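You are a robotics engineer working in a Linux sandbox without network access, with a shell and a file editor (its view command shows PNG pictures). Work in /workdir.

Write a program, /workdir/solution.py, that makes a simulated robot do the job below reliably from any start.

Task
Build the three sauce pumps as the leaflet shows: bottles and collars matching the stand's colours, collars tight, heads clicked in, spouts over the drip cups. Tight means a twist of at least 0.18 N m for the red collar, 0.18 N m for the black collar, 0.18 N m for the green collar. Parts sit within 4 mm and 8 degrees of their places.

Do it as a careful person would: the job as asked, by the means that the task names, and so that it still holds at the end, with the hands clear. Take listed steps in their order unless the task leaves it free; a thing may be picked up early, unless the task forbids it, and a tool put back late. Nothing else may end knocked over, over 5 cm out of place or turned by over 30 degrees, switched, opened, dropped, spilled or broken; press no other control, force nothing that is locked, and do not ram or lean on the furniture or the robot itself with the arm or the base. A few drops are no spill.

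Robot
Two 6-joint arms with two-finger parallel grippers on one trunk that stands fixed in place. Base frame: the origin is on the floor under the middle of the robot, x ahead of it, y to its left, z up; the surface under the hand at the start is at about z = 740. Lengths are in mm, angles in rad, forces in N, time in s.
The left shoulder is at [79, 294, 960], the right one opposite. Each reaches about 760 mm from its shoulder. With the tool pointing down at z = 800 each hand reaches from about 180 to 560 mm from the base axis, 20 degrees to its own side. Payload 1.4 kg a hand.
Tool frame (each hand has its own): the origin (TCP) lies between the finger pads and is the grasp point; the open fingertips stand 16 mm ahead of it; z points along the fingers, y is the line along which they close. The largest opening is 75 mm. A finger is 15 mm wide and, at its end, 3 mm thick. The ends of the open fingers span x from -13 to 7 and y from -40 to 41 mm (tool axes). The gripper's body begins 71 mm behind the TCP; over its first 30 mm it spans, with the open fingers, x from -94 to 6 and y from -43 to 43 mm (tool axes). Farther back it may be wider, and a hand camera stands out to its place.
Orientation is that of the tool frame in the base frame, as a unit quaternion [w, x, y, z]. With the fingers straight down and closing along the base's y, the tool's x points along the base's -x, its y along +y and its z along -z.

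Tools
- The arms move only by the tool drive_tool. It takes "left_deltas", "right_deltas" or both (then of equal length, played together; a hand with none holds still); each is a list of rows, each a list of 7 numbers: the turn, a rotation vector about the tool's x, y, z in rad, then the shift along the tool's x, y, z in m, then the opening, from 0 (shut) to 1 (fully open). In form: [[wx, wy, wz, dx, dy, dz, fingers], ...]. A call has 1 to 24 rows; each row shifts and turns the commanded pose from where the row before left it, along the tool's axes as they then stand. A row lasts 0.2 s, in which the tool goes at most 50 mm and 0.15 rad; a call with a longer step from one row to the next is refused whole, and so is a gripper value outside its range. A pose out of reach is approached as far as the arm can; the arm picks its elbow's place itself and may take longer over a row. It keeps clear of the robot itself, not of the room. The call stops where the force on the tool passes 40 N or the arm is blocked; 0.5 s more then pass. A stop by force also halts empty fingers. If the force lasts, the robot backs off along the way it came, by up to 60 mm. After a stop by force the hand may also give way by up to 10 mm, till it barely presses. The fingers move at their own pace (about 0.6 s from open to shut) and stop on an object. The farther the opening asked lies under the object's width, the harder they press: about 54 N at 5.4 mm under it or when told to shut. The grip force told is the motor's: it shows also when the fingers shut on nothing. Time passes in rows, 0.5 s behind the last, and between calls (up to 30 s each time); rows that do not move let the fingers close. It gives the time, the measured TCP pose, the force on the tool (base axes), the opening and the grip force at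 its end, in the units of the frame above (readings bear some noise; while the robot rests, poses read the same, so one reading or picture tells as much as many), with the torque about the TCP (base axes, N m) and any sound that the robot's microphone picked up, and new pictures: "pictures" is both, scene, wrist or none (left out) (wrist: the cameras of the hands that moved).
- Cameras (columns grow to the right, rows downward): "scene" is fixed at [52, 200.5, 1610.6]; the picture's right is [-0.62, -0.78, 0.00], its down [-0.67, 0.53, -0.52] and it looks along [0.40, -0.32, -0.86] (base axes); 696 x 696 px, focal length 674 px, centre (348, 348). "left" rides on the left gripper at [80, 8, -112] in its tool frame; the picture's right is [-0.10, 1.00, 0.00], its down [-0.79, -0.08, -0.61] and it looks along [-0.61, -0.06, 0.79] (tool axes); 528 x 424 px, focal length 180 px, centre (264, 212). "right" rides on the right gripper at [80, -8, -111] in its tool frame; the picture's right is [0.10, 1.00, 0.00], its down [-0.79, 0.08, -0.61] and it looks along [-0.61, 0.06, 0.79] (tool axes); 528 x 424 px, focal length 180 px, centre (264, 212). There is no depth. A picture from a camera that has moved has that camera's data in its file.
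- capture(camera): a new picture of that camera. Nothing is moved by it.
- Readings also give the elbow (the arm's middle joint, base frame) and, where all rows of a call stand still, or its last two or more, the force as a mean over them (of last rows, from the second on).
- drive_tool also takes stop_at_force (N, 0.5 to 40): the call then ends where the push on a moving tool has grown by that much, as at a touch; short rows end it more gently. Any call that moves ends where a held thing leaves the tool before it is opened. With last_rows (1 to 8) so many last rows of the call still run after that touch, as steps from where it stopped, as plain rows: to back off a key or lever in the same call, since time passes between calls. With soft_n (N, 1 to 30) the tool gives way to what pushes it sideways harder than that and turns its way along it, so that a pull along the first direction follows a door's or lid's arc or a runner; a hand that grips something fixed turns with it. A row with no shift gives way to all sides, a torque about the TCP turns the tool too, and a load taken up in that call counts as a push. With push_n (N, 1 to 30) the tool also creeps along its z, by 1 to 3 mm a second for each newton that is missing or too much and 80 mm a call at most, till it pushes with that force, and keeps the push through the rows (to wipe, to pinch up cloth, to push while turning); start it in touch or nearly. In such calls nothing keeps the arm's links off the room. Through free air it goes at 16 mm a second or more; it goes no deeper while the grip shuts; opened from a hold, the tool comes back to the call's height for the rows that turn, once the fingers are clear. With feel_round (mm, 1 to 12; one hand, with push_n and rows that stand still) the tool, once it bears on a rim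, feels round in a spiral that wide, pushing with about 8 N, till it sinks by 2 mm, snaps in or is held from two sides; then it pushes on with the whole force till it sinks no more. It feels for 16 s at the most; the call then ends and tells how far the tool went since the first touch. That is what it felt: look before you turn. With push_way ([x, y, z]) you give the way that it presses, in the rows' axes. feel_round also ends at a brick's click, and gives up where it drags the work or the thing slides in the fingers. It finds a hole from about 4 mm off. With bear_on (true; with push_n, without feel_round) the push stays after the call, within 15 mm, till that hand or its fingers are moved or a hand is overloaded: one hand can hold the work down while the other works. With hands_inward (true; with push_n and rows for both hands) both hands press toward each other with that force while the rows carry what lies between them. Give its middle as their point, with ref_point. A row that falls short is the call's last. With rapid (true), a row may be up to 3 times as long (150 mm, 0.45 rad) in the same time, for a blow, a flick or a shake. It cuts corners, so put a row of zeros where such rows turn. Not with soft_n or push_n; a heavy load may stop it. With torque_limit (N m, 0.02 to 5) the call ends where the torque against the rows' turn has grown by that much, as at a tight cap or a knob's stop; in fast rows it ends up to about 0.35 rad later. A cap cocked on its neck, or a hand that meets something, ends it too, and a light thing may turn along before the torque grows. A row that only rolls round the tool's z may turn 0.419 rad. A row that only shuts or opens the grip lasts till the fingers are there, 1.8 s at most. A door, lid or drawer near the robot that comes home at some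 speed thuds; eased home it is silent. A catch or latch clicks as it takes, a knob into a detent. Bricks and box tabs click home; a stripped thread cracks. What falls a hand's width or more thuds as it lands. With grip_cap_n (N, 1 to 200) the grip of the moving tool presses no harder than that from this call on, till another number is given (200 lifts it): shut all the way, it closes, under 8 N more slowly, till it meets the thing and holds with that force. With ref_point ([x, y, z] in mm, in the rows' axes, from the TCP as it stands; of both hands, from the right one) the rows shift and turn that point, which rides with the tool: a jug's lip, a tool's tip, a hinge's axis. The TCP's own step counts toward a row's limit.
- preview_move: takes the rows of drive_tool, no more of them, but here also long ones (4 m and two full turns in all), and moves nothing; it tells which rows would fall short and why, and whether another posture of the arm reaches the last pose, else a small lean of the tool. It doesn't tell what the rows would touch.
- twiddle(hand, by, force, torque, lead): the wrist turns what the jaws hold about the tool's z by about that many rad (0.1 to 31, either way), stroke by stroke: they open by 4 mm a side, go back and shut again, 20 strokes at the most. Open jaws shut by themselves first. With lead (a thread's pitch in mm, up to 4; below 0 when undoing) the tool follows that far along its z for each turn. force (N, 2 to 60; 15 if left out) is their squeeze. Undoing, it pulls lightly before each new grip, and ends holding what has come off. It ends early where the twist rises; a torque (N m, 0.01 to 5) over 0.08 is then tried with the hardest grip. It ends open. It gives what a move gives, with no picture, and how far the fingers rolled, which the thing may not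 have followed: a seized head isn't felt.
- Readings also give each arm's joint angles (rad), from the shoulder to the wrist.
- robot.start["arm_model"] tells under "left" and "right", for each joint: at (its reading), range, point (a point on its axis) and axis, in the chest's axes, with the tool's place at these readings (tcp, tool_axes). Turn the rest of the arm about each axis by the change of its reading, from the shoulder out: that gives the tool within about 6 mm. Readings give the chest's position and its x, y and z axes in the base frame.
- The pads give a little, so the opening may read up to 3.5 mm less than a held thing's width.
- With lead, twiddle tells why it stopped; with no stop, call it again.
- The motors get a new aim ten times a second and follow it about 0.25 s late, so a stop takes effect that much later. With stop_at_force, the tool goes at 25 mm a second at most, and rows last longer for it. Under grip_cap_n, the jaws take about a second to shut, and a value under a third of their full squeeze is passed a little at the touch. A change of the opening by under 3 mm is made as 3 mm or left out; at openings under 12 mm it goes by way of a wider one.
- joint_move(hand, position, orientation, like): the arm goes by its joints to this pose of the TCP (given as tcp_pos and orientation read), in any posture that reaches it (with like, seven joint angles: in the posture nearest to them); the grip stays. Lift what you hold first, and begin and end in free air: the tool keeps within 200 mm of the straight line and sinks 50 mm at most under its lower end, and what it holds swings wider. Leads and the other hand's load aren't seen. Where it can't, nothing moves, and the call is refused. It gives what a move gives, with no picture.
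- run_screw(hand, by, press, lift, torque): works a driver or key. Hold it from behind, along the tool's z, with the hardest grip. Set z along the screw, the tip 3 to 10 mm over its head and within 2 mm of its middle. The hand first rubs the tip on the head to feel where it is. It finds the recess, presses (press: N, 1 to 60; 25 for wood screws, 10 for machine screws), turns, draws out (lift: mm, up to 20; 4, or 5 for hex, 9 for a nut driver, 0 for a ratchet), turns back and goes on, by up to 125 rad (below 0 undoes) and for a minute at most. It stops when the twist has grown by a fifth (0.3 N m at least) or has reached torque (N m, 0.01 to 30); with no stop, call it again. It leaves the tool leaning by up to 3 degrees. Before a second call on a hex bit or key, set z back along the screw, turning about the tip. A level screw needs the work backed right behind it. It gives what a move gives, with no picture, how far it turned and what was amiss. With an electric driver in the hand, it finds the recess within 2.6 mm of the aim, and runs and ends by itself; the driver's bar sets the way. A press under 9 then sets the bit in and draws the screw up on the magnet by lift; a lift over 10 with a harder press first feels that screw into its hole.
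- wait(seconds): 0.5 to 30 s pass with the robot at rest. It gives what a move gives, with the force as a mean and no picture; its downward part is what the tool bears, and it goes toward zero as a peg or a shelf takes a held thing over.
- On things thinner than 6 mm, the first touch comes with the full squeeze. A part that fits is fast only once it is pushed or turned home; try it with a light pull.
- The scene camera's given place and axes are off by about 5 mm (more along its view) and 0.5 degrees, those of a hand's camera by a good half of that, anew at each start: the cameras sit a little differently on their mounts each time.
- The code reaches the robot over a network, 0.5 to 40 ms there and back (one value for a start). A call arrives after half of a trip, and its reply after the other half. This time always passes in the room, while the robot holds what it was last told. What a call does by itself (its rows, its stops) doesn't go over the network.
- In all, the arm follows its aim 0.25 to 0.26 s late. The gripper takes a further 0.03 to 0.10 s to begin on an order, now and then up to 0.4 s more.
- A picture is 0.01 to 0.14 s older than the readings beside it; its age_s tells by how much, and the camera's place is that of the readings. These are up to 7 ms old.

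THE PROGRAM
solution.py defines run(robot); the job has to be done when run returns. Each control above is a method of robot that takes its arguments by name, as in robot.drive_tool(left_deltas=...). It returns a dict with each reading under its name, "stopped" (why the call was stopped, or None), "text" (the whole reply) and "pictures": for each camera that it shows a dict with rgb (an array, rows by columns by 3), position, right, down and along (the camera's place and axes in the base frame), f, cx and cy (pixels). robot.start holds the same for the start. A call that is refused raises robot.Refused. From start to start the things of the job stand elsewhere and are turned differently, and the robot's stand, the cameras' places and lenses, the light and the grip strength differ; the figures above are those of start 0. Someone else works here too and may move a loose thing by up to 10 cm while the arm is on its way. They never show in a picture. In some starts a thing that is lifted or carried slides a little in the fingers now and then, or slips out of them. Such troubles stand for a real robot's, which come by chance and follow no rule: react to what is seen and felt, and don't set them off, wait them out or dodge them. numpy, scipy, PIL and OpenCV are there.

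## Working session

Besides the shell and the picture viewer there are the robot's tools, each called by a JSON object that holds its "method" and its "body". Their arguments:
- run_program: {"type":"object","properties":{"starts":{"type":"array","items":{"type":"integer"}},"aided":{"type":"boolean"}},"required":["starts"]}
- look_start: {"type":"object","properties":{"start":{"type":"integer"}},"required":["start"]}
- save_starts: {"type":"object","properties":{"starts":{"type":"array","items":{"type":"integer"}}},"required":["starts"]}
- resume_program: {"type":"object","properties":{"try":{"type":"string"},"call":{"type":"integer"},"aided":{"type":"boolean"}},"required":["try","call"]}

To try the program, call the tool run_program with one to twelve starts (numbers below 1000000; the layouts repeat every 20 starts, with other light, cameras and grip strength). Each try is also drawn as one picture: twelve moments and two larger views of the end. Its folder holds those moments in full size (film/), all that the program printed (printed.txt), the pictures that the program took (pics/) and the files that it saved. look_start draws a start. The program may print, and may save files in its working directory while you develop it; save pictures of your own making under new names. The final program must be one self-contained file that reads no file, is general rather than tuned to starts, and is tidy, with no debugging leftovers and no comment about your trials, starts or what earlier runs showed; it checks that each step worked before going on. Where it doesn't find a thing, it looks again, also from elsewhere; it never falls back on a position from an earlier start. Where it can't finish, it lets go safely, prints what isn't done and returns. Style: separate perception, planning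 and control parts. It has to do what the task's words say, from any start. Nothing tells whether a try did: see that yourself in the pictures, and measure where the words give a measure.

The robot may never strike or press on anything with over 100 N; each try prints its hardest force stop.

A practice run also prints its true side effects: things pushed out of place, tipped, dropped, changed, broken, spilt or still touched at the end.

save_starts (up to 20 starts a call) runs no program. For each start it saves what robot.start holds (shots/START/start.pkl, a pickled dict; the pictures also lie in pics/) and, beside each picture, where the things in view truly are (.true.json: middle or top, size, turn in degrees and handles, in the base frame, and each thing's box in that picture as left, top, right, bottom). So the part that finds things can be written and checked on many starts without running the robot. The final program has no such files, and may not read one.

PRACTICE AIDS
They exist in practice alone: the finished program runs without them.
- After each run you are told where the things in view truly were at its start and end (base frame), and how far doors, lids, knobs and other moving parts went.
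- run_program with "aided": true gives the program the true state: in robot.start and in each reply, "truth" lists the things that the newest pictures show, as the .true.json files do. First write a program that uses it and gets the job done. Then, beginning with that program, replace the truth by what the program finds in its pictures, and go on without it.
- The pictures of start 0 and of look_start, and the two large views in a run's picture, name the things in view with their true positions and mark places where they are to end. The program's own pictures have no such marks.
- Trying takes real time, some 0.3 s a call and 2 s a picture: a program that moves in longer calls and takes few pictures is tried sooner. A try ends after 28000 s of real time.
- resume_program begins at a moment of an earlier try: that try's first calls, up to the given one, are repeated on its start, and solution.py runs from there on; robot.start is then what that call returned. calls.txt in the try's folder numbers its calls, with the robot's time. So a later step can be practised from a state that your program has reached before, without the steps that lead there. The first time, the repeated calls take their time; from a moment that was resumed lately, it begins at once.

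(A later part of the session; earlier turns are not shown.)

View /workdir/runs/034_start1/film.png

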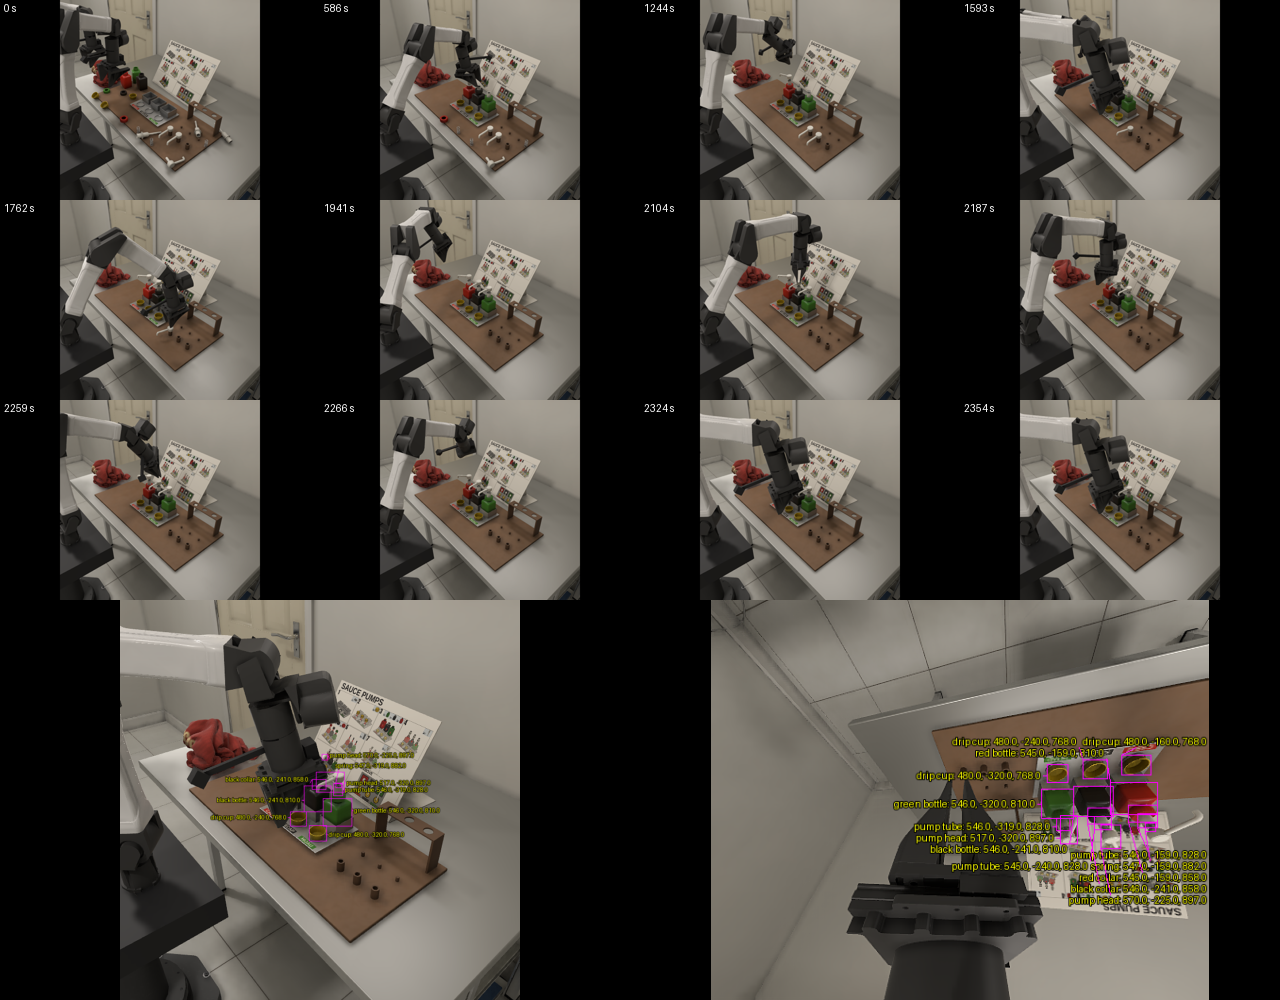

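```bash
cd /workdir; wc -l src/*.py; ls runs | tail -8; cat cache/plan.txt | tail -60
```

```text
   292 src/a_geometry.py
   318 src/b_models.py
   205 src/c_kinematics.py
   303 src/d_vision.py
   120 src/e_world.py
   292 src/f_detect.py
   157 src/f_track.py
   179 src/g_paths.py
   388 src/h_grasps.py
   123 src/i_plans.py
   179 src/j_control.py
   118 src/k_looking.py
   291 src/l_skills.py
   152 src/m_job.py
  3117 total
032_start5
033_start0
033_start1
033_start2
034_start1
034_start12
034_start2
034_start5
 0 EARLY spring        at [ 181. -134.   -3.] up -0.0 cost 500.0 -> 1000.0 t 2.2 
 0 black collar  at [-189.  173.   -2.] up -1.0 cost 1000.0 t 1.1 
 0 spring        at [ 183. -254.    8.] up -1.0 cost 1000.0 t 5.5 
 0 spring        at [ 181. -134.   -3.] up -0.0 cost 1000.0 t 4.0 
 1 tube          at [ 152. -353.   14.] up -0.2 cost 8.2 t 2.0 r(132,-395,13 w21 tilt55) r(47,-71,148 w21 tilt90)
 2 tube          at [  84. -217.   12.] up 0.1 cost 9.9 t 5.0 r(66,-224,20 w8 tilt37) r(-119,59,19 w8 tilt37) r(-118,131,25 w21 tilt25) r(50,-84,132 w21 tilt60)
 3 EARLY tube          at [ 187. -100.    2.] up 0.1 cost 500.0 -> 1000.0 t 1.7 
 3 tube          at [ 187. -100.    2.] up 0.1 cost 1000.0 t 2.4 
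 4 tube          at [  81. -241.   12.] up 0.1 cost 9.9 t 6.9 r(67,-229,21 w8 tilt32) r(25,211,21 w8 tilt27) l(52,277,25 w21 tilt23) l(49,3,132 w21 tilt60)
 4 tube          at [ 202. -153.    2.] up 0.1 cost 10.1 t 16.5 r(194,-141,10 w8 tilt23) r(-76,222,20 w8 tilt21) r(-131,256,21 w21 tilt13) r(53,-78,130 w21 tilt70)
 5 EARLY tube          at [135. -81.  12.] up 0.1 cost 500.0 -> 1.7 t 2.8 r(141,-94,24 w21 tilt27) r(-134,-45,23 w21 tilt27)
 6 EARLY head          at [ 148. -104.   10.] up -0.0 cost 500.0 -> 3.2 t 4.3 r(145,-77,23 w10 tilt31) r(-74,261,23 w10 tilt31)
 6 tube          at [  40. -138.   12.] up 0.1 cost 8.3 t 18.3 r(53,-140,22 w21 tilt39) r(-125,-279,22 w21 tilt37) r(-129,-321,24 w21 tilt43) r(52,76,134 w21 tilt40)
 6 tube          at [  66. -251.   12.] up 0.1 cost 8.5 t 16.8 r(77,-255,21 w21 tilt49) r(-127,50,21 w21 tilt47) r(-134,92,24 w21 tilt34) r(49,-1,133 w21 tilt50)
 6 tube          at [ 107. -377.    6.] up 0.0 cost 8.8 t 5.1 r(91,-370,14 w8 tilt33) r(-124,-191,19 w8 tilt27) r(-111,-260,25 w21 tilt23) r(50,-84,132 w21 tilt60)
 7 EARLY spring        at [227. 117.  -3.] up -0.0 cost 500.0 -> 1000.0 t 2.6 
 7 spring        at [227. 117.  -3.] up -0.0 cost 1000.0 t 5.4 
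 8 EARLY tube          at [ 164. -168.    7.] up 0.0 cost 500.0 -> 1000.0 t 1.9 
 8 EARLY tube          at [175.  -7.   1.] up 0.1 cost 500.0 -> 2.3 t 2.1 r(173,42,17 w21 tilt33) r(-87,-241,28 w21 tilt7)
 8 EARLY spring        at [176. -73.   7.] up 0.0 cost 500.0 -> 1000.0 t 2.8 
 8 EARLY spring        at [216. 204.  -3.] up -0.0 cost 500.0 -> 1000.0 t 2.7 
 8 tube          at [ 164. -168.    7.] up 0.0 cost 1000.0 t 3.8 
 8 spring        at [176. -73.   7.] up 0.0 cost 1000.0 t 3.6 
 8 spring        at [216. 204.  -3.] up -0.0 cost 1000.0 t 3.2 
 9 tube          at [ 161. -285.    7.] up 0.0 cost 160.0 t 5.0 r(191,-329,13 w21 tilt60) r(-51,247,29 w21 tilt30) l(-48,250,21 w21 tilt13) l(53,2,130 w21 tilt70)
 9 tube          at [167. -58.   6.] up 0.0 cost 11.0 t 5.3 r(178,-18,17 w21 tilt25) r(-25,293,27 w21 tilt36) l(-13,294,21 w21 tilt13) l(53,-78,130 w21 tilt70)
10 tube          at [ 160. -339.   10.] up 0.2 cost 1000.0 t 2.1 
11 EARLY tube          at [139. -13.  12.] up -0.0 cost 500.0 -> 2.5 t 2.4 r(172,11,19 w21 tilt32) r(-76,326,25 w21 tilt39)
11 tube          at [  73. -178.   12.] up 0.1 cost 9.7 t 6.2 r(56,-170,21 w8 tilt32) r(-116,119,21 w8 tilt27) l(-99,189,25 w21 tilt33) l(50,4,133 w21 tilt50)
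11 tube          at [ 159. -312.    5.] up 0.0 cost 1000.0 t 3.1 
12 EARLY tube          at [144. -89.  11.] up 0.2 cost 500.0 -> 1.7 t 2.5 r(114,-133,30 w21 tilt17) r(-108,-19,28 w21 tilt13)
12 drip cup      at [144. 196.  10.] up 1.0 cost 1000.0 t 1.0 
13 EARLY tube          at [150. -14.   9.] up 0.2 cost 500.0 -> 2.2 t 2.3 r(123,-54,28 w21 tilt20) r(-97,271,27 w21 tilt17)
13 tube          at [ 141. -359.   12.] up -0.0 cost 1000.0 t 2.6 
14 spring        at [ 171. -269.    8.] up 1.0 cost 1000.0 t 5.4 
15 spring        at [ 170. -269.    8.] up -1.0 cost 1000.0 t 4.4 
16 EARLY spring        at [216.  85.  -3.] up -0.0 cost 500.0 -> 1000.0 t 3.2 
16 spring        at [-168.  -77.   -3.] up 0.0 cost 1000.0 t 3.1 
16 spring        at [216.  85.  -3.] up -0.0 cost 1000.0 t 3.1 
17 EARLY spring        at [ 236. -206.   -3.] up -0.0 cost 500.0 -> 1000.0 t 2.5 
17 tube          at [153. -23.  12.] up -0.1 cost 10.0 t 5.2 r(143,-39,22 w8 tilt36) r(-69,312,16 w8 tilt47) l(-2,335,21 w21 tilt13) l(53,2,130 w21 tilt70)
17 head          at [-103. -145.   20.] up -0.7 cost 9.1 t 1.6 r(-84,-163,39 w10 tilt20) r(-70,264,23 w10 tilt31) l(-107,264,21 w8 tilt24) l(33,97,164 w8 tilt90)
18 EARLY tube          at [  94. -161.   12.] up 0.1 cost 500.0 -> 1000.0 t 62.7 
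18 EARLY tube          at [  94. -161.   12.] up 0.1 cost 500.0 -> 1000.0 t 66.5 
18 EARLY head          at [ 150. -129.   14.] up 0.0 cost 500.0 -> 3.8 t 0.8 r(168,-109,27 w10 tilt31) r(-122,-66,23 w10 tilt31)
18 EARLY spring        at [176. -19.   7.] up -0.0 cost 500.0 -> 1000.0 t 2.4 
18 tube          at [  94. -161.   12.] up 0.1 cost 1000.0 t 45.3 
18 spring        at [176. -19.   7.] up -0.0 cost 1000.0 t 3.5 
```

```bash
cd /workdir; cat src/a_geometry.py
```

```text
"""Builds three sauce pumps in their stand, in the leaflet's order.

The file runs from the bottom layer up: geometry, models, perception, planning, control and the job itself.
Lengths are in mm, angles in rad and poses are 4 x 4 matrices in the base frame unless a name says otherwise.
"""
import copy
import itertools
from collections import Counter
from dataclasses import dataclass, replace

import cv2
import numpy as np
from scipy import ndimage
from scipy.linalg import block_diag
from scipy.sparse.csgraph import dijkstra
from scipy.spatial import ConvexHull
from scipy.spatial.transform import Rotation

# ======================================================================================================================
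# Geometry
# ======================================================================================================================

EX, EY, EZ = np.eye(3)
DEG = np.pi / 180


def unit(v):
    v = np.asarray(v, float)
    return v / np.maximum(np.linalg.norm(v, axis=-1, keepdims=True), 1e-12)


def norm(v):
    return np.linalg.norm(v, axis=-1)


def wrap(angle, period=2 * np.pi):
    return (angle + period / 2) % period - period / 2


def rot(vector):
    """Rotation matrices of rotation vectors."""
    vector = np.asarray(vector, float)
    return Rotation.from_rotvec(vector.reshape(-1, 3)).as_matrix().reshape(vector.shape[:-1] + (3, 3))


def rot_about(axis, angle):
    return rot(np.asarray(angle, float)[..., None] * axis)


def rotvec(matrix):
    return Rotation.from_matrix(matrix.reshape(-1, 3, 3)).as_rotvec().reshape(matrix.shape[:-2] + (3,))


def rot_between(a, b):
    """The shortest rotation that takes direction a to direction b."""
    axis = np.cross(a, b)
    return rot(unit(axis) * np.arctan2(norm(axis), np.dot(a, b)))


def angle_between(a, b):
    return np.arccos(np.clip(np.sum(unit(a) * unit(b), -1), -1, 1))


def frame(rotation=np.eye(3), origin=(0, 0, 0)):
    rotation, origin = np.asarray(rotation, float), np.asarray(origin, float)
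    out = np.zeros(np.broadcast_shapes(rotation.shape[:-2], origin.shape[:-1]) + (4, 4))
    out[..., :3, :3], out[..., :3, 3], out[..., 3, 3] = rotation, origin, 1
    return out


def shift(vector):
    return frame(origin=vector)


def upright(origin, yaw=0.0):
    return frame(rot_about(EZ, yaw), origin)


def axes_from(z, y):
    """Rotation whose z axis is z and whose y axis is as near to y as may be."""
    z = unit(z)
    x = unit(np.cross(y, z))
    return np.stack(np.broadcast_arrays(x, np.cross(z, x), z), -1)


def across(axis):
    return unit(np.cross(axis, EX if abs(unit(axis)[0]) < 0.9 else EY))


def inverse(pose):
    back = np.swapaxes(pose[..., :3, :3], -1, -2)
    return frame(back, -(back @ pose[..., :3, 3:])[..., 0])


def apply(pose, points):
    """Points (3,) or (n, 3) carried by one pose or by a stack of poses."""
    points = np.asarray(points, float)
    if points.ndim == 1:
        return pose[..., :3, :3] @ points + pose[..., :3, 3]
    return points @ np.swapaxes(pose[..., :3, :3], -1, -2) + pose[..., None, :3, 3]


def turned(pose, rotation, pivot):
    """The pose after a rotation, given in the outer frame, about a point."""
    return frame(rotation, pivot - rotation @ pivot) @ pose


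def blend(a, b, fractions):
    """Poses on the straight way from a to b."""
    t = np.asarray(fractions, float)[..., None]
    return frame(a[:3, :3] @ rot(t * rotvec(a[:3, :3].T @ b[:3, :3])), a[:3, 3] + t * (b[:3, 3] - a[:3, 3]))


def gap_between(a, b):
    """Distance and angle between two poses."""
    return norm(a[:3, 3] - b[:3, 3]), norm(rotvec(a[:3, :3].T @ b[:3, :3]))


def heading(direction):
    return np.arctan2(direction[..., 1], direction[..., 0])


def circle_points(centre, axis, radius, count):
    u = across(axis)
    angles = (np.arange(count)[:, None] + 0.5) * 2 * np.pi / count
    outward = np.cos(angles) * u + np.sin(angles) * np.cross(unit(axis), u)
    return np.asarray(centre, float) + radius * outward, outward


class Solid:
    """A convex piece of one material, the hull of its corners."""

    def __init__(self, corners, material):
        hull = ConvexHull(corners)
        self.material = material
        self.corners = np.asarray(corners, float)[hull.vertices]
        self.triangles = np.asarray(corners, float)[hull.simplices]
        self.planes = hull.equations[np.unique(np.round(hull.equations, 3), axis=0, return_index=True)[1]]
        self.low, self.high = self.corners.min(0), self.corners.max(0)
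        self.centre = (self.low + self.high) / 2
        self.radius = norm(self.corners - self.centre).max()

    def distance(self, points):
        """Signed distance; it is on the short side next to corners."""
        return (self.planes[:, :3] @ points.T + self.planes[:, 3:]).max(0)

    def entry(self, eye, rays, shrink):
        """Where eye + t * ray enters the solid, as t; infinite for a miss."""
        rate = self.planes[:, :3] @ rays.T + 1e-12
        t = -((self.planes[:, :3] @ eye + self.planes[:, 3])[:, None] + shrink) / rate
        enter = np.where(rate < 0, t, 0).max(0, initial=0)
        return np.where(enter < np.where(rate > 0, t, np.inf).min(0), enter, np.inf)


class Shape:
    """Solids for sight lines and clearances, and the edges that a picture shows of them.

    An edge sample is a row: point, direction, radius, slope. With a radius it stands for the two outlines of a round
    rod about that point. screens are the solids that stop sight lines; they are the same unless the thing is hollow.
    ridges are small balls, as point and radius, along all that is sharp or thin.
    """

    def __init__(self, material):
        self.solids, self.screens, self.material = [], [], material
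        self.edges = np.zeros((0, 8))

    def of(self, material):
        """Sets the material of the solids that follow."""
        self.material = material
        return self

    def _add_edges(self, points, directions, radii=0.0, slope=0.0):
        rows = np.zeros((len(points), 8))
        rows[:, :3], rows[:, 3:6], rows[:, 6], rows[:, 7] = points, directions, radii, slope
        self.edges = np.vstack([self.edges, rows])
        return self

    def line(self, a, b, count):
        a, b = np.asarray(a, float), np.asarray(b, float)
        return self._add_edges(a + (np.arange(count)[:, None] + 0.5) / count * (b - a), unit(b - a))

    def outline(self, corners, counts):
        for a, b, count in zip(corners, np.roll(corners, -1, 0), itertools.cycle(counts)):
            self.line(a, b, count)
        return self

    def circle(self, centre, radius, count, axis=EZ):
        points, outward = circle_points(centre, axis, radius, count)
        return self._add_edges(points, np.cross(unit(axis), outward))

    def hull(self, *corners):
        self.solids.append(Solid(np.vstack(corners), self.material))
        return self

    def box(self, low, high):
        return self.hull(list(itertools.product(*zip(low, high))))

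    def rod(self, a, b, radius, end_radius=None, count=0, solid=True):
        """A round rod or cone from a to b, with count samples on its outline."""
        a, b = np.asarray(a, float), np.asarray(b, float)
        end_radius = radius if end_radius is None else end_radius
        if solid:
            sides = 16 if max(radius, end_radius) > 13 else 12 if max(radius, end_radius) > 6 else 8
            swell = 2 / (1 + np.cos(np.pi / sides))
            self.hull(circle_points(a, b - a, radius * swell, sides)[0],
                      circle_points(b, b - a, end_radius * swell, sides)[0])
        t = (np.arange(count) + 0.5) / max(count, 1)
        return self._add_edges(a + t[:, None] * (b - a), unit(b - a), radius + t * (end_radius - radius),
                               (end_radius - radius) / norm(b - a))

    def hollow(self, section):
        """Lets sight lines meet only the ring that this convex section, as pairs of radius and z, sweeps about z."""
        outward = circle_points(np.zeros(3), EZ, 1.012, 16)[0]
        for pair in zip(outward, outward @ rot(0.48 * EZ)):
            self.screens.append(Solid([r * way + z * EZ for r, z in section for way in pair], self.material))
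        return self

    def finish(self):
        self.screens = self.screens or self.solids
        self.corners = np.vstack([s.corners for s in self.solids])
        self.centre = (self.corners.min(0) + self.corners.max(0)) / 2
        self.radius = norm(self.corners - self.centre).max()
        self.centres = np.array([s.centre for s in self.screens])
        self.radii = np.array([s.radius for s in self.screens])
        thin = self.edges[self.edges[:, 6] < 5]
        self.ridges = np.vstack([np.c_[thin[:, :3] + way * thin[:, 3:6] * (thin[:, 6:7] == 0), thin[:, 6]]
                                 for way in (-2, 0, 2)])
        self.ridges = self.ridges[np.unique(np.floor(self.ridges / 2.5), axis=0, return_index=True)[1]]
        return self

    def skin(self, step):
        """Points about step apart on the surface."""
        found = []
        for solid in self.solids:
            for a, b, c in solid.triangles:
                count = int(np.ceil(2 * max(norm(b - a), norm(c - a), norm(c - b)) / step))
                i, j = np.nonzero(np.add.outer(np.arange(count + 1), np.arange(count + 1)) <= count)
                found.append(a + np.outer(i / count, b - a) + np.outer(j / count, c - a))
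        points = np.vstack([self.corners] + found)
        points = points[np.min([s.distance(points) for s in self.solids], 0) > -0.2]
        return points[np.sort(np.unique(np.floor(points / step), axis=0, return_index=True)[1])]

    def distance(self, points, reach):
        """Signed distance of points in the shape's frame, cut off at reach."""
        out = np.full(len(points), float(reach))
        for solid in self.solids:
            near = np.flatnonzero(((points > solid.low - reach) & (points < solid.high + reach)).all(-1))
            if len(near):
                out[near] = np.minimum(out[near], solid.distance(points[near]))
        return out

    def entry(self, eye, rays, shrink):
        """Where each ray from the eye first meets the shape, as a multiple of the ray, and the material there."""
        depth, material = np.full(len(rays), np.inf), np.zeros(len(rays), int)
        offsets = self.centres - eye
        along = offsets @ unit(rays).T
        passes = (along ** 2 > (np.sum(offsets ** 2, -1) - self.radii ** 2)[:, None]) & (along > -self.radii[:, None])
        for k in np.flatnonzero(passes.any(1)):
            near = np.flatnonzero(passes[k])
            t = self.screens[k].entry(eye, rays[near], shrink[near])
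            closer = t < depth[near]
            depth[near[closer]], material[near[closer]] = t[closer], self.screens[k].material
        return depth, material


@dataclass(eq=False)
class Body:
    shape: Shape
    pose: np.ndarray

    @property
    def middle(self):
        return apply(self.pose, self.shape.centre)

    def distance(self, points, reach):
        return self.shape.distance(apply(inverse(self.pose), points), reach)


def first_hits(bodies, eye, rays, shrink=0.0):
    """For each ray from the eye: the multiple of it at which it first meets a body, the material and the body."""
    depth, material, which = np.full(len(rays), np.inf), np.zeros(len(rays), int), np.full(len(rays), -1)
    directions, shrink = unit(rays), np.broadcast_to(shrink, len(rays))
    for k, body in enumerate(bodies):
        offset = body.middle - eye
        along = directions @ offset
        near = np.flatnonzero((offset @ offset - along ** 2 < body.shape.radius ** 2) & (along > -body.shape.radius))
        if len(near):
            turn = body.pose[:3, :3]
            t, met = body.shape.entry((eye - body.pose[:3, 3]) @ turn, rays[near] @ turn, shrink[near])
            closer = t < depth[near]
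            depth[near[closer]], material[near[closer]], which[near[closer]] = t[closer], met[closer], k
    return depth, material, which
```

```bash
cd /workdir; cat src/b_models.py
```

```text
from a_geometry import *

# ======================================================================================================================
# Models. All poses from here on are in the board's frame: its origin is the middle of the board's top.
# ======================================================================================================================

GREY, BROWN, RED, GREEN, BLACK, YELLOW, WHITE, COIL, PAPER, UNKNOWN = range(10)
COLOURS = {"red": RED, "black": BLACK, "green": GREEN}

BOARD_IN_BASE_Z, TABLE_Z, BOARD_HALF = 750.0, -10.0, np.array([159.2, 359.2])
PLATE_Z, POCKET_X, POCKET_TOP, RING_X = 7.5, 55.3, 43.8, -11.0
STATION_Y = {"red": 80.0, "black": 0.0, "green": -80.0}
HOLDER_YS = (-200.0, -255.0, -310.0)
PEG_X, PEG_TOP, SOCKET_X, SOCKET_TOP, RACK_X, RACK_TOP = 35.4, 12.3, -39.6, 25.2, 125.0, 99.5

CUP_HEIGHT, CUP_RADIUS = 20.0, 22.3
BOTTLE_HALF, BOTTLE_HEIGHT, NECK_RADIUS = 27.4, 104.0, 16.2
TUBE_HEIGHT, TUBE_RADIUS, BORE_RADIUS, FLANGE_Z, FLANGE_TOP = 119.4, 10.4, 7.5, 93.0, 95.0
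COLLAR_HEIGHT, COLLAR_RADIUS, COLLAR_HOLE, COLLAR_CEILING = 16.0, 20.5, 11.0, 14.0
SPRING_HEIGHT, SPRING_RADIUS = 36.0, 6.85
STEM_HEIGHT, STEM_RADIUS, HEAD_HEIGHT, KNOB_RADIUS = 27.0, 4.75, 44.5, 14.0
SPOUT_ROOT, SPOUT_BEND, SPOUT_END = np.array([[0, 0, 38.0], [66, 0, 36.4], [67, 0, 23.4]])
SPOUT_RADIUS = 4.1

LEAFLET_HALF, LEAFLET_LENGTH, LEAFLET_LEAN = 210.0, 300.0, 30 * DEG
MAX_OPENING, FINGERTIP = 75.0, 16.0


def rectangle(x0, x1, y0, y1, z):
    return np.array([[x0, y0, z], [x1, y0, z], [x1, y1, z], [x0, y1, z]], float)


def on_axis(z):
    return np.array([0.0, 0.0, z])


def board_shape():
    (x, y), shape = BOARD_HALF, Shape(BROWN)
    shape.box((-x, -y, TABLE_Z + 2.9), (x, y, 0))
    shape.outline(rectangle(-x, x, -y, y, -1), (54, 120)).outline(rectangle(-x, x, -y, y, TABLE_Z + 2.9), (54, 120))
    return shape.finish()


def stand_shape():
    plate = rectangle(-55.2, 94.7, -124.6, 124.6, PLATE_Z)
    shape = Shape(BROWN).hull(plate * (1, 1, 0), plate - 0.1 * EZ)
    shape.of(GREY).hull(plate - 0.2 * EZ, plate).outline(plate, (22, 36))
    for colour, y in STATION_Y.items():
        outer, inner = (rectangle(POCKET_X - h, POCKET_X + h, y - h, y + h, POCKET_TOP) for h in (31.8, 30.0))
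        shape.of(GREY).outline(outer, (8,)).circle((RING_X, y, PLATE_Z + 3), 22, 14)
        for k in range(4):
            top = np.vstack([outer[[k - 1, k]], inner[[k - 1, k]]])
            shape.hull(top, top * (1, 1, 0)).line(outer[k], (*outer[k, :2], PLATE_Z), 5)
        label = rectangle(-51.7, -37.7, y - 29.7, y + 29.7, PLATE_Z + 0.05)
        shape.of(COLOURS[colour]).hull(label, label - 0.2 * EZ).outline(label, (4, 12))
    return shape.finish()


def holders_shape():
    """The pegs and sockets in which springs and heads may stand."""
    shape = Shape(BROWN)
    for y in HOLDER_YS:
        peg, socket = np.array([[PEG_X, y, 0], [SOCKET_X, y, 0]])
        shape.of(BROWN).rod(peg, peg + PEG_TOP * EZ, 4.3, count=2).circle(peg + PEG_TOP * EZ, 4.3, 6)
        top = socket + SOCKET_TOP * EZ
        shape.rod(socket, top, 9.2, count=4).circle(top, 9.2, 10).circle(socket, 9.2, 8)
        shape.of(BLACK).rod(top - EZ, top + 0.05 * EZ, 5).circle(top, 5, 10)
    return shape.finish()


def rack_shape():
    shape, y = Shape(BROWN), HOLDER_YS[1]
    outer = rectangle(RACK_X - 19.8, RACK_X + 19.8, y - 84.3, y + 84.3, RACK_TOP)
    inner = rectangle(RACK_X - 19.8, RACK_X + 19.8, y - 80.3, y + 80.3, RACK_TOP - 3)
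    shape.hull(outer, outer - 3 * EZ).outline(outer, (7, 22)).outline(inner, (7, 22))
    for side in (slice(0, 2), slice(2, 4)):
        top = np.vstack([outer[side], inner[side]])
        shape.hull(top, top * (1, 1, 0))
        for corner in top:
            shape.line(corner, corner * (1, 1, 0), 12)
    for y in HOLDER_YS:
        hole = np.array([RACK_X - 0.5, y, RACK_TOP])
        shape.of(GREY).rod(hole - EZ, hole + 0.05 * EZ, 10.9).circle(hole, 10.9, 12)
    return shape.finish()


def leaflet_face(u, v):
    """Points of the leaflet's face in its own frame; u runs from -1 to 1 to the right, v from 0 to 1 upward."""
    u, v = np.broadcast_arrays(np.asarray(u, float), np.asarray(v, float))
    length = v * LEAFLET_LENGTH
    return np.stack([length * np.sin(LEAFLET_LEAN), -u * LEAFLET_HALF, length * np.cos(LEAFLET_LEAN) + 5], -1)


def leaflet_shape():
    face = leaflet_face([-1, 1, 1, -1], [0, 0, 1, 1])
    return Shape(PAPER).hull(face, face + EX).outline(face, (60, 44)).finish()


def with_bore(shape, height, radius, count, material=BLACK):
    return shape.circle(on_axis(height), radius, count).of(material).rod(on_axis(height - 1), on_axis(height + 0.05),
                                                                          radius).finish()


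def cup_shape():
    shape = Shape(YELLOW).rod(on_axis(0), on_axis(CUP_HEIGHT), 17.6, CUP_RADIUS, 5)
    return shape.circle(on_axis(CUP_HEIGHT), CUP_RADIUS, 36).circle(on_axis(0), 17.6, 28).finish()


def bottle_shape(material):
    def section(z):
        return [(a * (BOTTLE_HALF - 2.4 * k), b * (BOTTLE_HALF - 2.4 * (1 - k)), z)
                for a, b, k in itertools.product((1, -1), (1, -1), (0, 1))]

    shape, flat = Shape(material), BOTTLE_HALF - 4
    shape.hull(section(0), section(80), circle_points(on_axis(87), EZ, NECK_RADIUS, 8)[0])
    for a, b in itertools.product((flat, -flat), repeat=2):
        shape.rod((a, b, 4), (a, b, 77), 4, count=12, solid=False)
    for z, side in itertools.product((0, 80), (BOTTLE_HALF, -BOTTLE_HALF)):
        shape.line((-flat, side, z), (flat, side, z), 8).line((side, -flat, z), (side, flat, z), 8)
    shape.rod(on_axis(87), on_axis(BOTTLE_HEIGHT), NECK_RADIUS, count=5).circle(on_axis(BOTTLE_HEIGHT), NECK_RADIUS, 24)
    return with_bore(shape, BOTTLE_HEIGHT, 10.75, 20)


def tube_shape():
    shape = Shape(WHITE).rod(on_axis(0), on_axis(58), 4, count=14).circle(on_axis(0), 3.7, 8)
    shape.rod(on_axis(58), on_axis(67), 4, TUBE_RADIUS, 3).rod(on_axis(67), on_axis(FLANGE_Z), TUBE_RADIUS, count=8)
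    shape.rod(on_axis(FLANGE_Z), on_axis(FLANGE_TOP), 16.1)
    shape.circle(on_axis(FLANGE_Z), 16.1, 20).circle(on_axis(FLANGE_TOP), 16.1, 20)
    shape.rod(on_axis(FLANGE_TOP), on_axis(TUBE_HEIGHT), TUBE_RADIUS, count=7)
    return with_bore(shape.circle(on_axis(TUBE_HEIGHT), TUBE_RADIUS, 28), TUBE_HEIGHT, BORE_RADIUS, 24, GREY)


def collar_shape(material):
    shape = Shape(material).rod(on_axis(0), on_axis(COLLAR_HEIGHT), COLLAR_RADIUS, count=4)
    shape.circle(on_axis(15.3), 20.2, 36).circle(on_axis(0.7), 20.2, 28)
    shape.circle(on_axis(0), 17.5, 20).circle(on_axis(COLLAR_HEIGHT), COLLAR_HOLE, 28)
    return shape.hollow([(COLLAR_HOLE, COLLAR_HEIGHT), (19.5, COLLAR_HEIGHT), (20.2, 15.3), (20.2, 0.7), (19.5, 0),
                         (17.5, 0), (COLLAR_HOLE, COLLAR_CEILING)]).finish()


def spring_shape():
    shape = Shape(COIL).rod(on_axis(0), on_axis(SPRING_HEIGHT), SPRING_RADIUS, count=10)
    return shape.circle(on_axis(0.4), SPRING_RADIUS, 12).circle(on_axis(SPRING_HEIGHT - 0.4), SPRING_RADIUS, 12).finish()


def head_shape():
    shape = Shape(WHITE).rod(on_axis(0), on_axis(STEM_HEIGHT), STEM_RADIUS, count=8).circle(on_axis(0.2), 4.3, 8)
    shape.rod(on_axis(STEM_HEIGHT), on_axis(HEAD_HEIGHT), KNOB_RADIUS, count=5)
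    shape.circle(on_axis(STEM_HEIGHT), 13.4, 24).circle(on_axis(HEAD_HEIGHT), 13, 24)
    out, down = SPOUT_BEND - SPOUT_ROOT, SPOUT_END - SPOUT_BEND
    shape.rod(SPOUT_ROOT, SPOUT_BEND + 2 * EX, SPOUT_RADIUS).rod(SPOUT_BEND, SPOUT_END, SPOUT_RADIUS)
    shape.rod(SPOUT_ROOT + 0.25 * out, SPOUT_ROOT + 0.93 * out, SPOUT_RADIUS, count=14, solid=False)
    shape.rod(SPOUT_BEND + 0.3 * down, SPOUT_END, SPOUT_RADIUS, count=3, solid=False)
    return shape.circle(SPOUT_END, SPOUT_RADIUS, 8, down).finish()


class Kind:
    """A kind of part. anchor is the middle of its thickest place and turns its symmetry about z (0: round).

    rests lists the directions of its own frame that point up when it lies still on a level top.
    """

    def __init__(self, name, colour, shape, anchor, turns, rests):
        self.name, self.colour, self.shape, self.anchor, self.turns = name, colour, shape, on_axis(anchor), turns
        self.rests, self.material = unit(rests), shape.solids[0].material
        self.stands = name in ("drip cup", "bottle", "collar")
        self.thickness = max(-solid.distance(self.anchor[None])[0] for solid in shape.solids)
        self.skin = shape.skin(float(np.clip(self.thickness / 2, 4, 9)))
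        self.corners = shape.corners[ConvexHull(shape.corners).vertices]
        step, random = float(np.clip(self.thickness / 3, 2.5, 8)), np.random.default_rng(0)
        grid = np.mgrid[tuple(slice(a - 12, b + 12, step) for a, b in zip(shape.corners.min(0), shape.corners.max(0)))]
        grid = random.permutation(grid.reshape(3, -1).T)
        depth = shape.distance(grid, 12)
        kept = random.random(len(grid)) < np.where(depth < -4, 0.3, 1)
        self.core, self.halo = grid[(depth < -1) & kept][:140], grid[(depth > 3) & (depth < 8)][:100]

    def __str__(self):
        return f"{self.colour} {self.name}".strip()

    def nearest_rest(self, poses):
        """For each pose: the one of rests that is nearest to pointing up, as a direction in the outer frame."""
        azimuth = heading(poses[..., 2, :3])
        if self.turns:
            azimuth = azimuth - wrap(azimuth, 2 * np.pi / self.turns)
        ups = self.rests @ np.swapaxes(poses[..., :3, :3] @ rot_about(EZ, azimuth), -1, -2)
        return np.take_along_axis(ups, ups[..., 2:].argmax(-2)[..., None], -2)[..., 0, :]

    def hover(self, poses):
        """How far above the ground the part's lowest point is."""
        corners = apply(poses, self.corners)
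        return (corners[..., 2] - ground(corners)).min(-1)


def ground(points):
    x, y = points[..., 0], points[..., 1]
    on_board = (np.abs(x) < BOARD_HALF[0]) & (np.abs(y) < BOARD_HALF[1])
    return np.where((x > -55.2) & (x < 94.7) & (np.abs(y) < 124.6), PLATE_Z, np.where(on_board, 0, TABLE_Z))


CUP = Kind("drip cup", "", cup_shape(), CUP_HEIGHT / 2, 0, [EZ, -EZ])
BOTTLES = {colour: Kind("bottle", colour, bottle_shape(material), 44, 4, [EZ, EX])
           for colour, material in COLOURS.items()}
TUBE = Kind("tube", "", tube_shape(), 80, 0, [EZ, (1, 0, 0.13), -EZ])
COLLARS = {colour: Kind("collar", colour, collar_shape(material), COLLAR_HEIGHT / 2, 0, [EZ, EX, -EZ])
           for colour, material in COLOURS.items()}
SPRING = Kind("spring", "", spring_shape(), SPRING_HEIGHT / 2, 0, [EZ, EX, -EZ])
HEAD = Kind("head", "", head_shape(), (STEM_HEIGHT + HEAD_HEIGHT) / 2, 1, [EZ, (-0.15, 1, 0), (-0.15, -1, 0), -EZ])


KIT = [BOTTLES["green"], BOTTLES["red"], BOTTLES["black"], *COLLARS.values()] + 3 * [CUP, TUBE, HEAD, SPRING]


class Part(Body):
    """station names the pump that the part has been put into, and fast tells that it is screwed or clicked home."""

    def __init__(self, kind, pose):
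        super().__init__(kind.shape, pose)
        self.kind, self.skin = kind, kind.skin
        self.station, self.fast = None, False


@dataclass(frozen=True)
class Fitting:
    """How a part goes into a pump.

    Its tip, a height in its own frame, passes the level of the mouth with so much play, and it comes to rest at the
    level of the seat. It may be let go above that by any of the drops. guides names the parts that lie under it.
    """
    tip: float
    mouth: float
    seat: float
    play: float
    drops: tuple
    guides: tuple = ()


NECK_TOP = PLATE_Z + BOTTLE_HEIGHT
TUBE_TOP = NECK_TOP - FLANGE_Z + TUBE_HEIGHT
SPRING_TOP = TUBE_TOP + 12
THREAD_PITCH, TIGHT_LEVEL, CLICKED_LEVEL, SPOUT_HEADING = 3.0, 100.0, 123.3, np.pi

# In the leaflet's order.
FITTINGS = {
    "drip cup": Fitting(0, PLATE_Z + 3, PLATE_Z, 2.5, (0, 3, 7)),
    "bottle": Fitting(0, POCKET_TOP, PLATE_Z, 2.5, (0, 10)),
    "tube": Fitting(0, NECK_TOP, NECK_TOP - FLANGE_Z, 3.0, (0, 12, 24), ("bottle",)),
    "collar": Fitting(COLLAR_CEILING, TUBE_TOP, 106.0, 0.6, (1,), ("tube", "bottle")),
    "spring": Fitting(0, TUBE_TOP, SPRING_TOP - SPRING_HEIGHT, 0.6, (2, 8, 13), ("tube", "collar", "bottle")),
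    "head": Fitting(0, SPRING_TOP, 127.0, 0.6, (0,), ("tube", "collar", "bottle", "spring")),
}


# Cuts through a finger from its tip back: z, its front and rear x, and its inner and outer face beyond the half opening.
FINGER_CUTS = np.array([[17.3, 5.0, -4.0, 0.2, 3.4],
                        [-1.0, 5.0, -19.0, 0.3, 5.4],
                        [-36.0, 5.0, -52.0, 2.6, 18.5],
                        [-54.0, 5.0, -84.0, 2.6, 26.3],
                        [-76.0, 6.0, -94.0, 2.6, 27.0]])


def finger_shape(side, cuts=FINGER_CUTS):
    """One finger of the shut hand, in the tool's frame."""
    shape = Shape(BLACK)
    rings = [np.array([(front, side * outer, z), (front, side * inner, z), (rear, side * inner, z),
                       (rear, side * outer, z)]) for z, front, rear, inner, outer in cuts]
    for k, count in enumerate((8, 16, 8)):
        shape.hull(rings[k], rings[k + 1]).line(rings[k][0], rings[k + 1][0], count)
        shape.line(rings[k][2], rings[k + 1][2], count)
    return shape.line(rings[0][2], rings[0][3], 2).of(UNKNOWN).hull(rings[3], rings[4]).finish()


def palm_shape():
    shape = Shape(UNKNOWN).box((-94, -45, -92), (8, 45, -65)).box((-94, -15, -112), (-70, 15, -90))
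    return shape.rod((-44, 0, -90), (-44, 0, -196), 30).finish()


def camera_shape():
    return Shape(UNKNOWN).rod((-16, 0, -122), (80, 0, -122), 11).box((70, -23, -138), (106, 23, -104)).finish()


def link_shape(length, radius):
    return Shape(UNKNOWN).rod(on_axis(-0.8 * radius), on_axis(length + 0.8 * radius), radius).finish()


class Gripper:
    """The hand's solids, and points on their surface for clearance checks."""

    def __init__(self):
        self.fingers, self.palm, self.camera = (finger_shape(1), finger_shape(-1)), palm_shape(), camera_shape()
        fine, coarse = self.fingers[0].skin(4.5), self.fingers[0].skin(11)
        self.finger_skin = np.vstack([fine[fine[:, 2] > -14], coarse[(coarse[:, 2] <= -14) & (coarse[:, 2] > -66)]])
        self.finger_skin[:, 2] = np.minimum(self.finger_skin[:, 2], FINGERTIP)
        self.body_skin = np.vstack([self.palm.skin(20), self.camera.skin(16)])
        self.extremes = self.points(0)[np.unique((self.points(0) @ circle_points(np.zeros(3), EY, 1, 60)[0].T).argmax(0))]
        self.extremes = np.vstack([self.extremes, self.extremes * (1, -1, 1)])

    def finger_bodies(self, tool, opening):
        return [Body(shape, tool @ shift(side * opening / 2 * EY)) for shape, side in zip(self.fingers, (1, -1))]

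    def bodies(self, tool, opening):
        return self.finger_bodies(tool, opening) + [Body(self.palm, tool), Body(self.camera, tool)]

    def finger_points(self, opening):
        one = self.finger_skin + opening / 2 * EY
        return np.vstack([one, one * (1, -1, 1)])

    def points(self, opening):
        return np.vstack([self.finger_points(opening), self.body_skin])

    def distance(self, points, openings, reach, bulk):
        """The distance of points in the tool's frame; the palm and the camera count as thicker by bulk."""
        mirrored = np.c_[points[:, 0], np.abs(points[:, 1]) - openings / 2, points[:, 2]]
        body = np.minimum(self.palm.distance(points, reach + bulk), self.camera.distance(points, reach + bulk))
        return np.minimum(self.fingers[0].distance(mirrored, reach), body - bulk)


GRIPPER = Gripper()
FIXTURE = [Body(make(), np.eye(4)) for make in (board_shape, stand_shape, holders_shape, rack_shape)]
```

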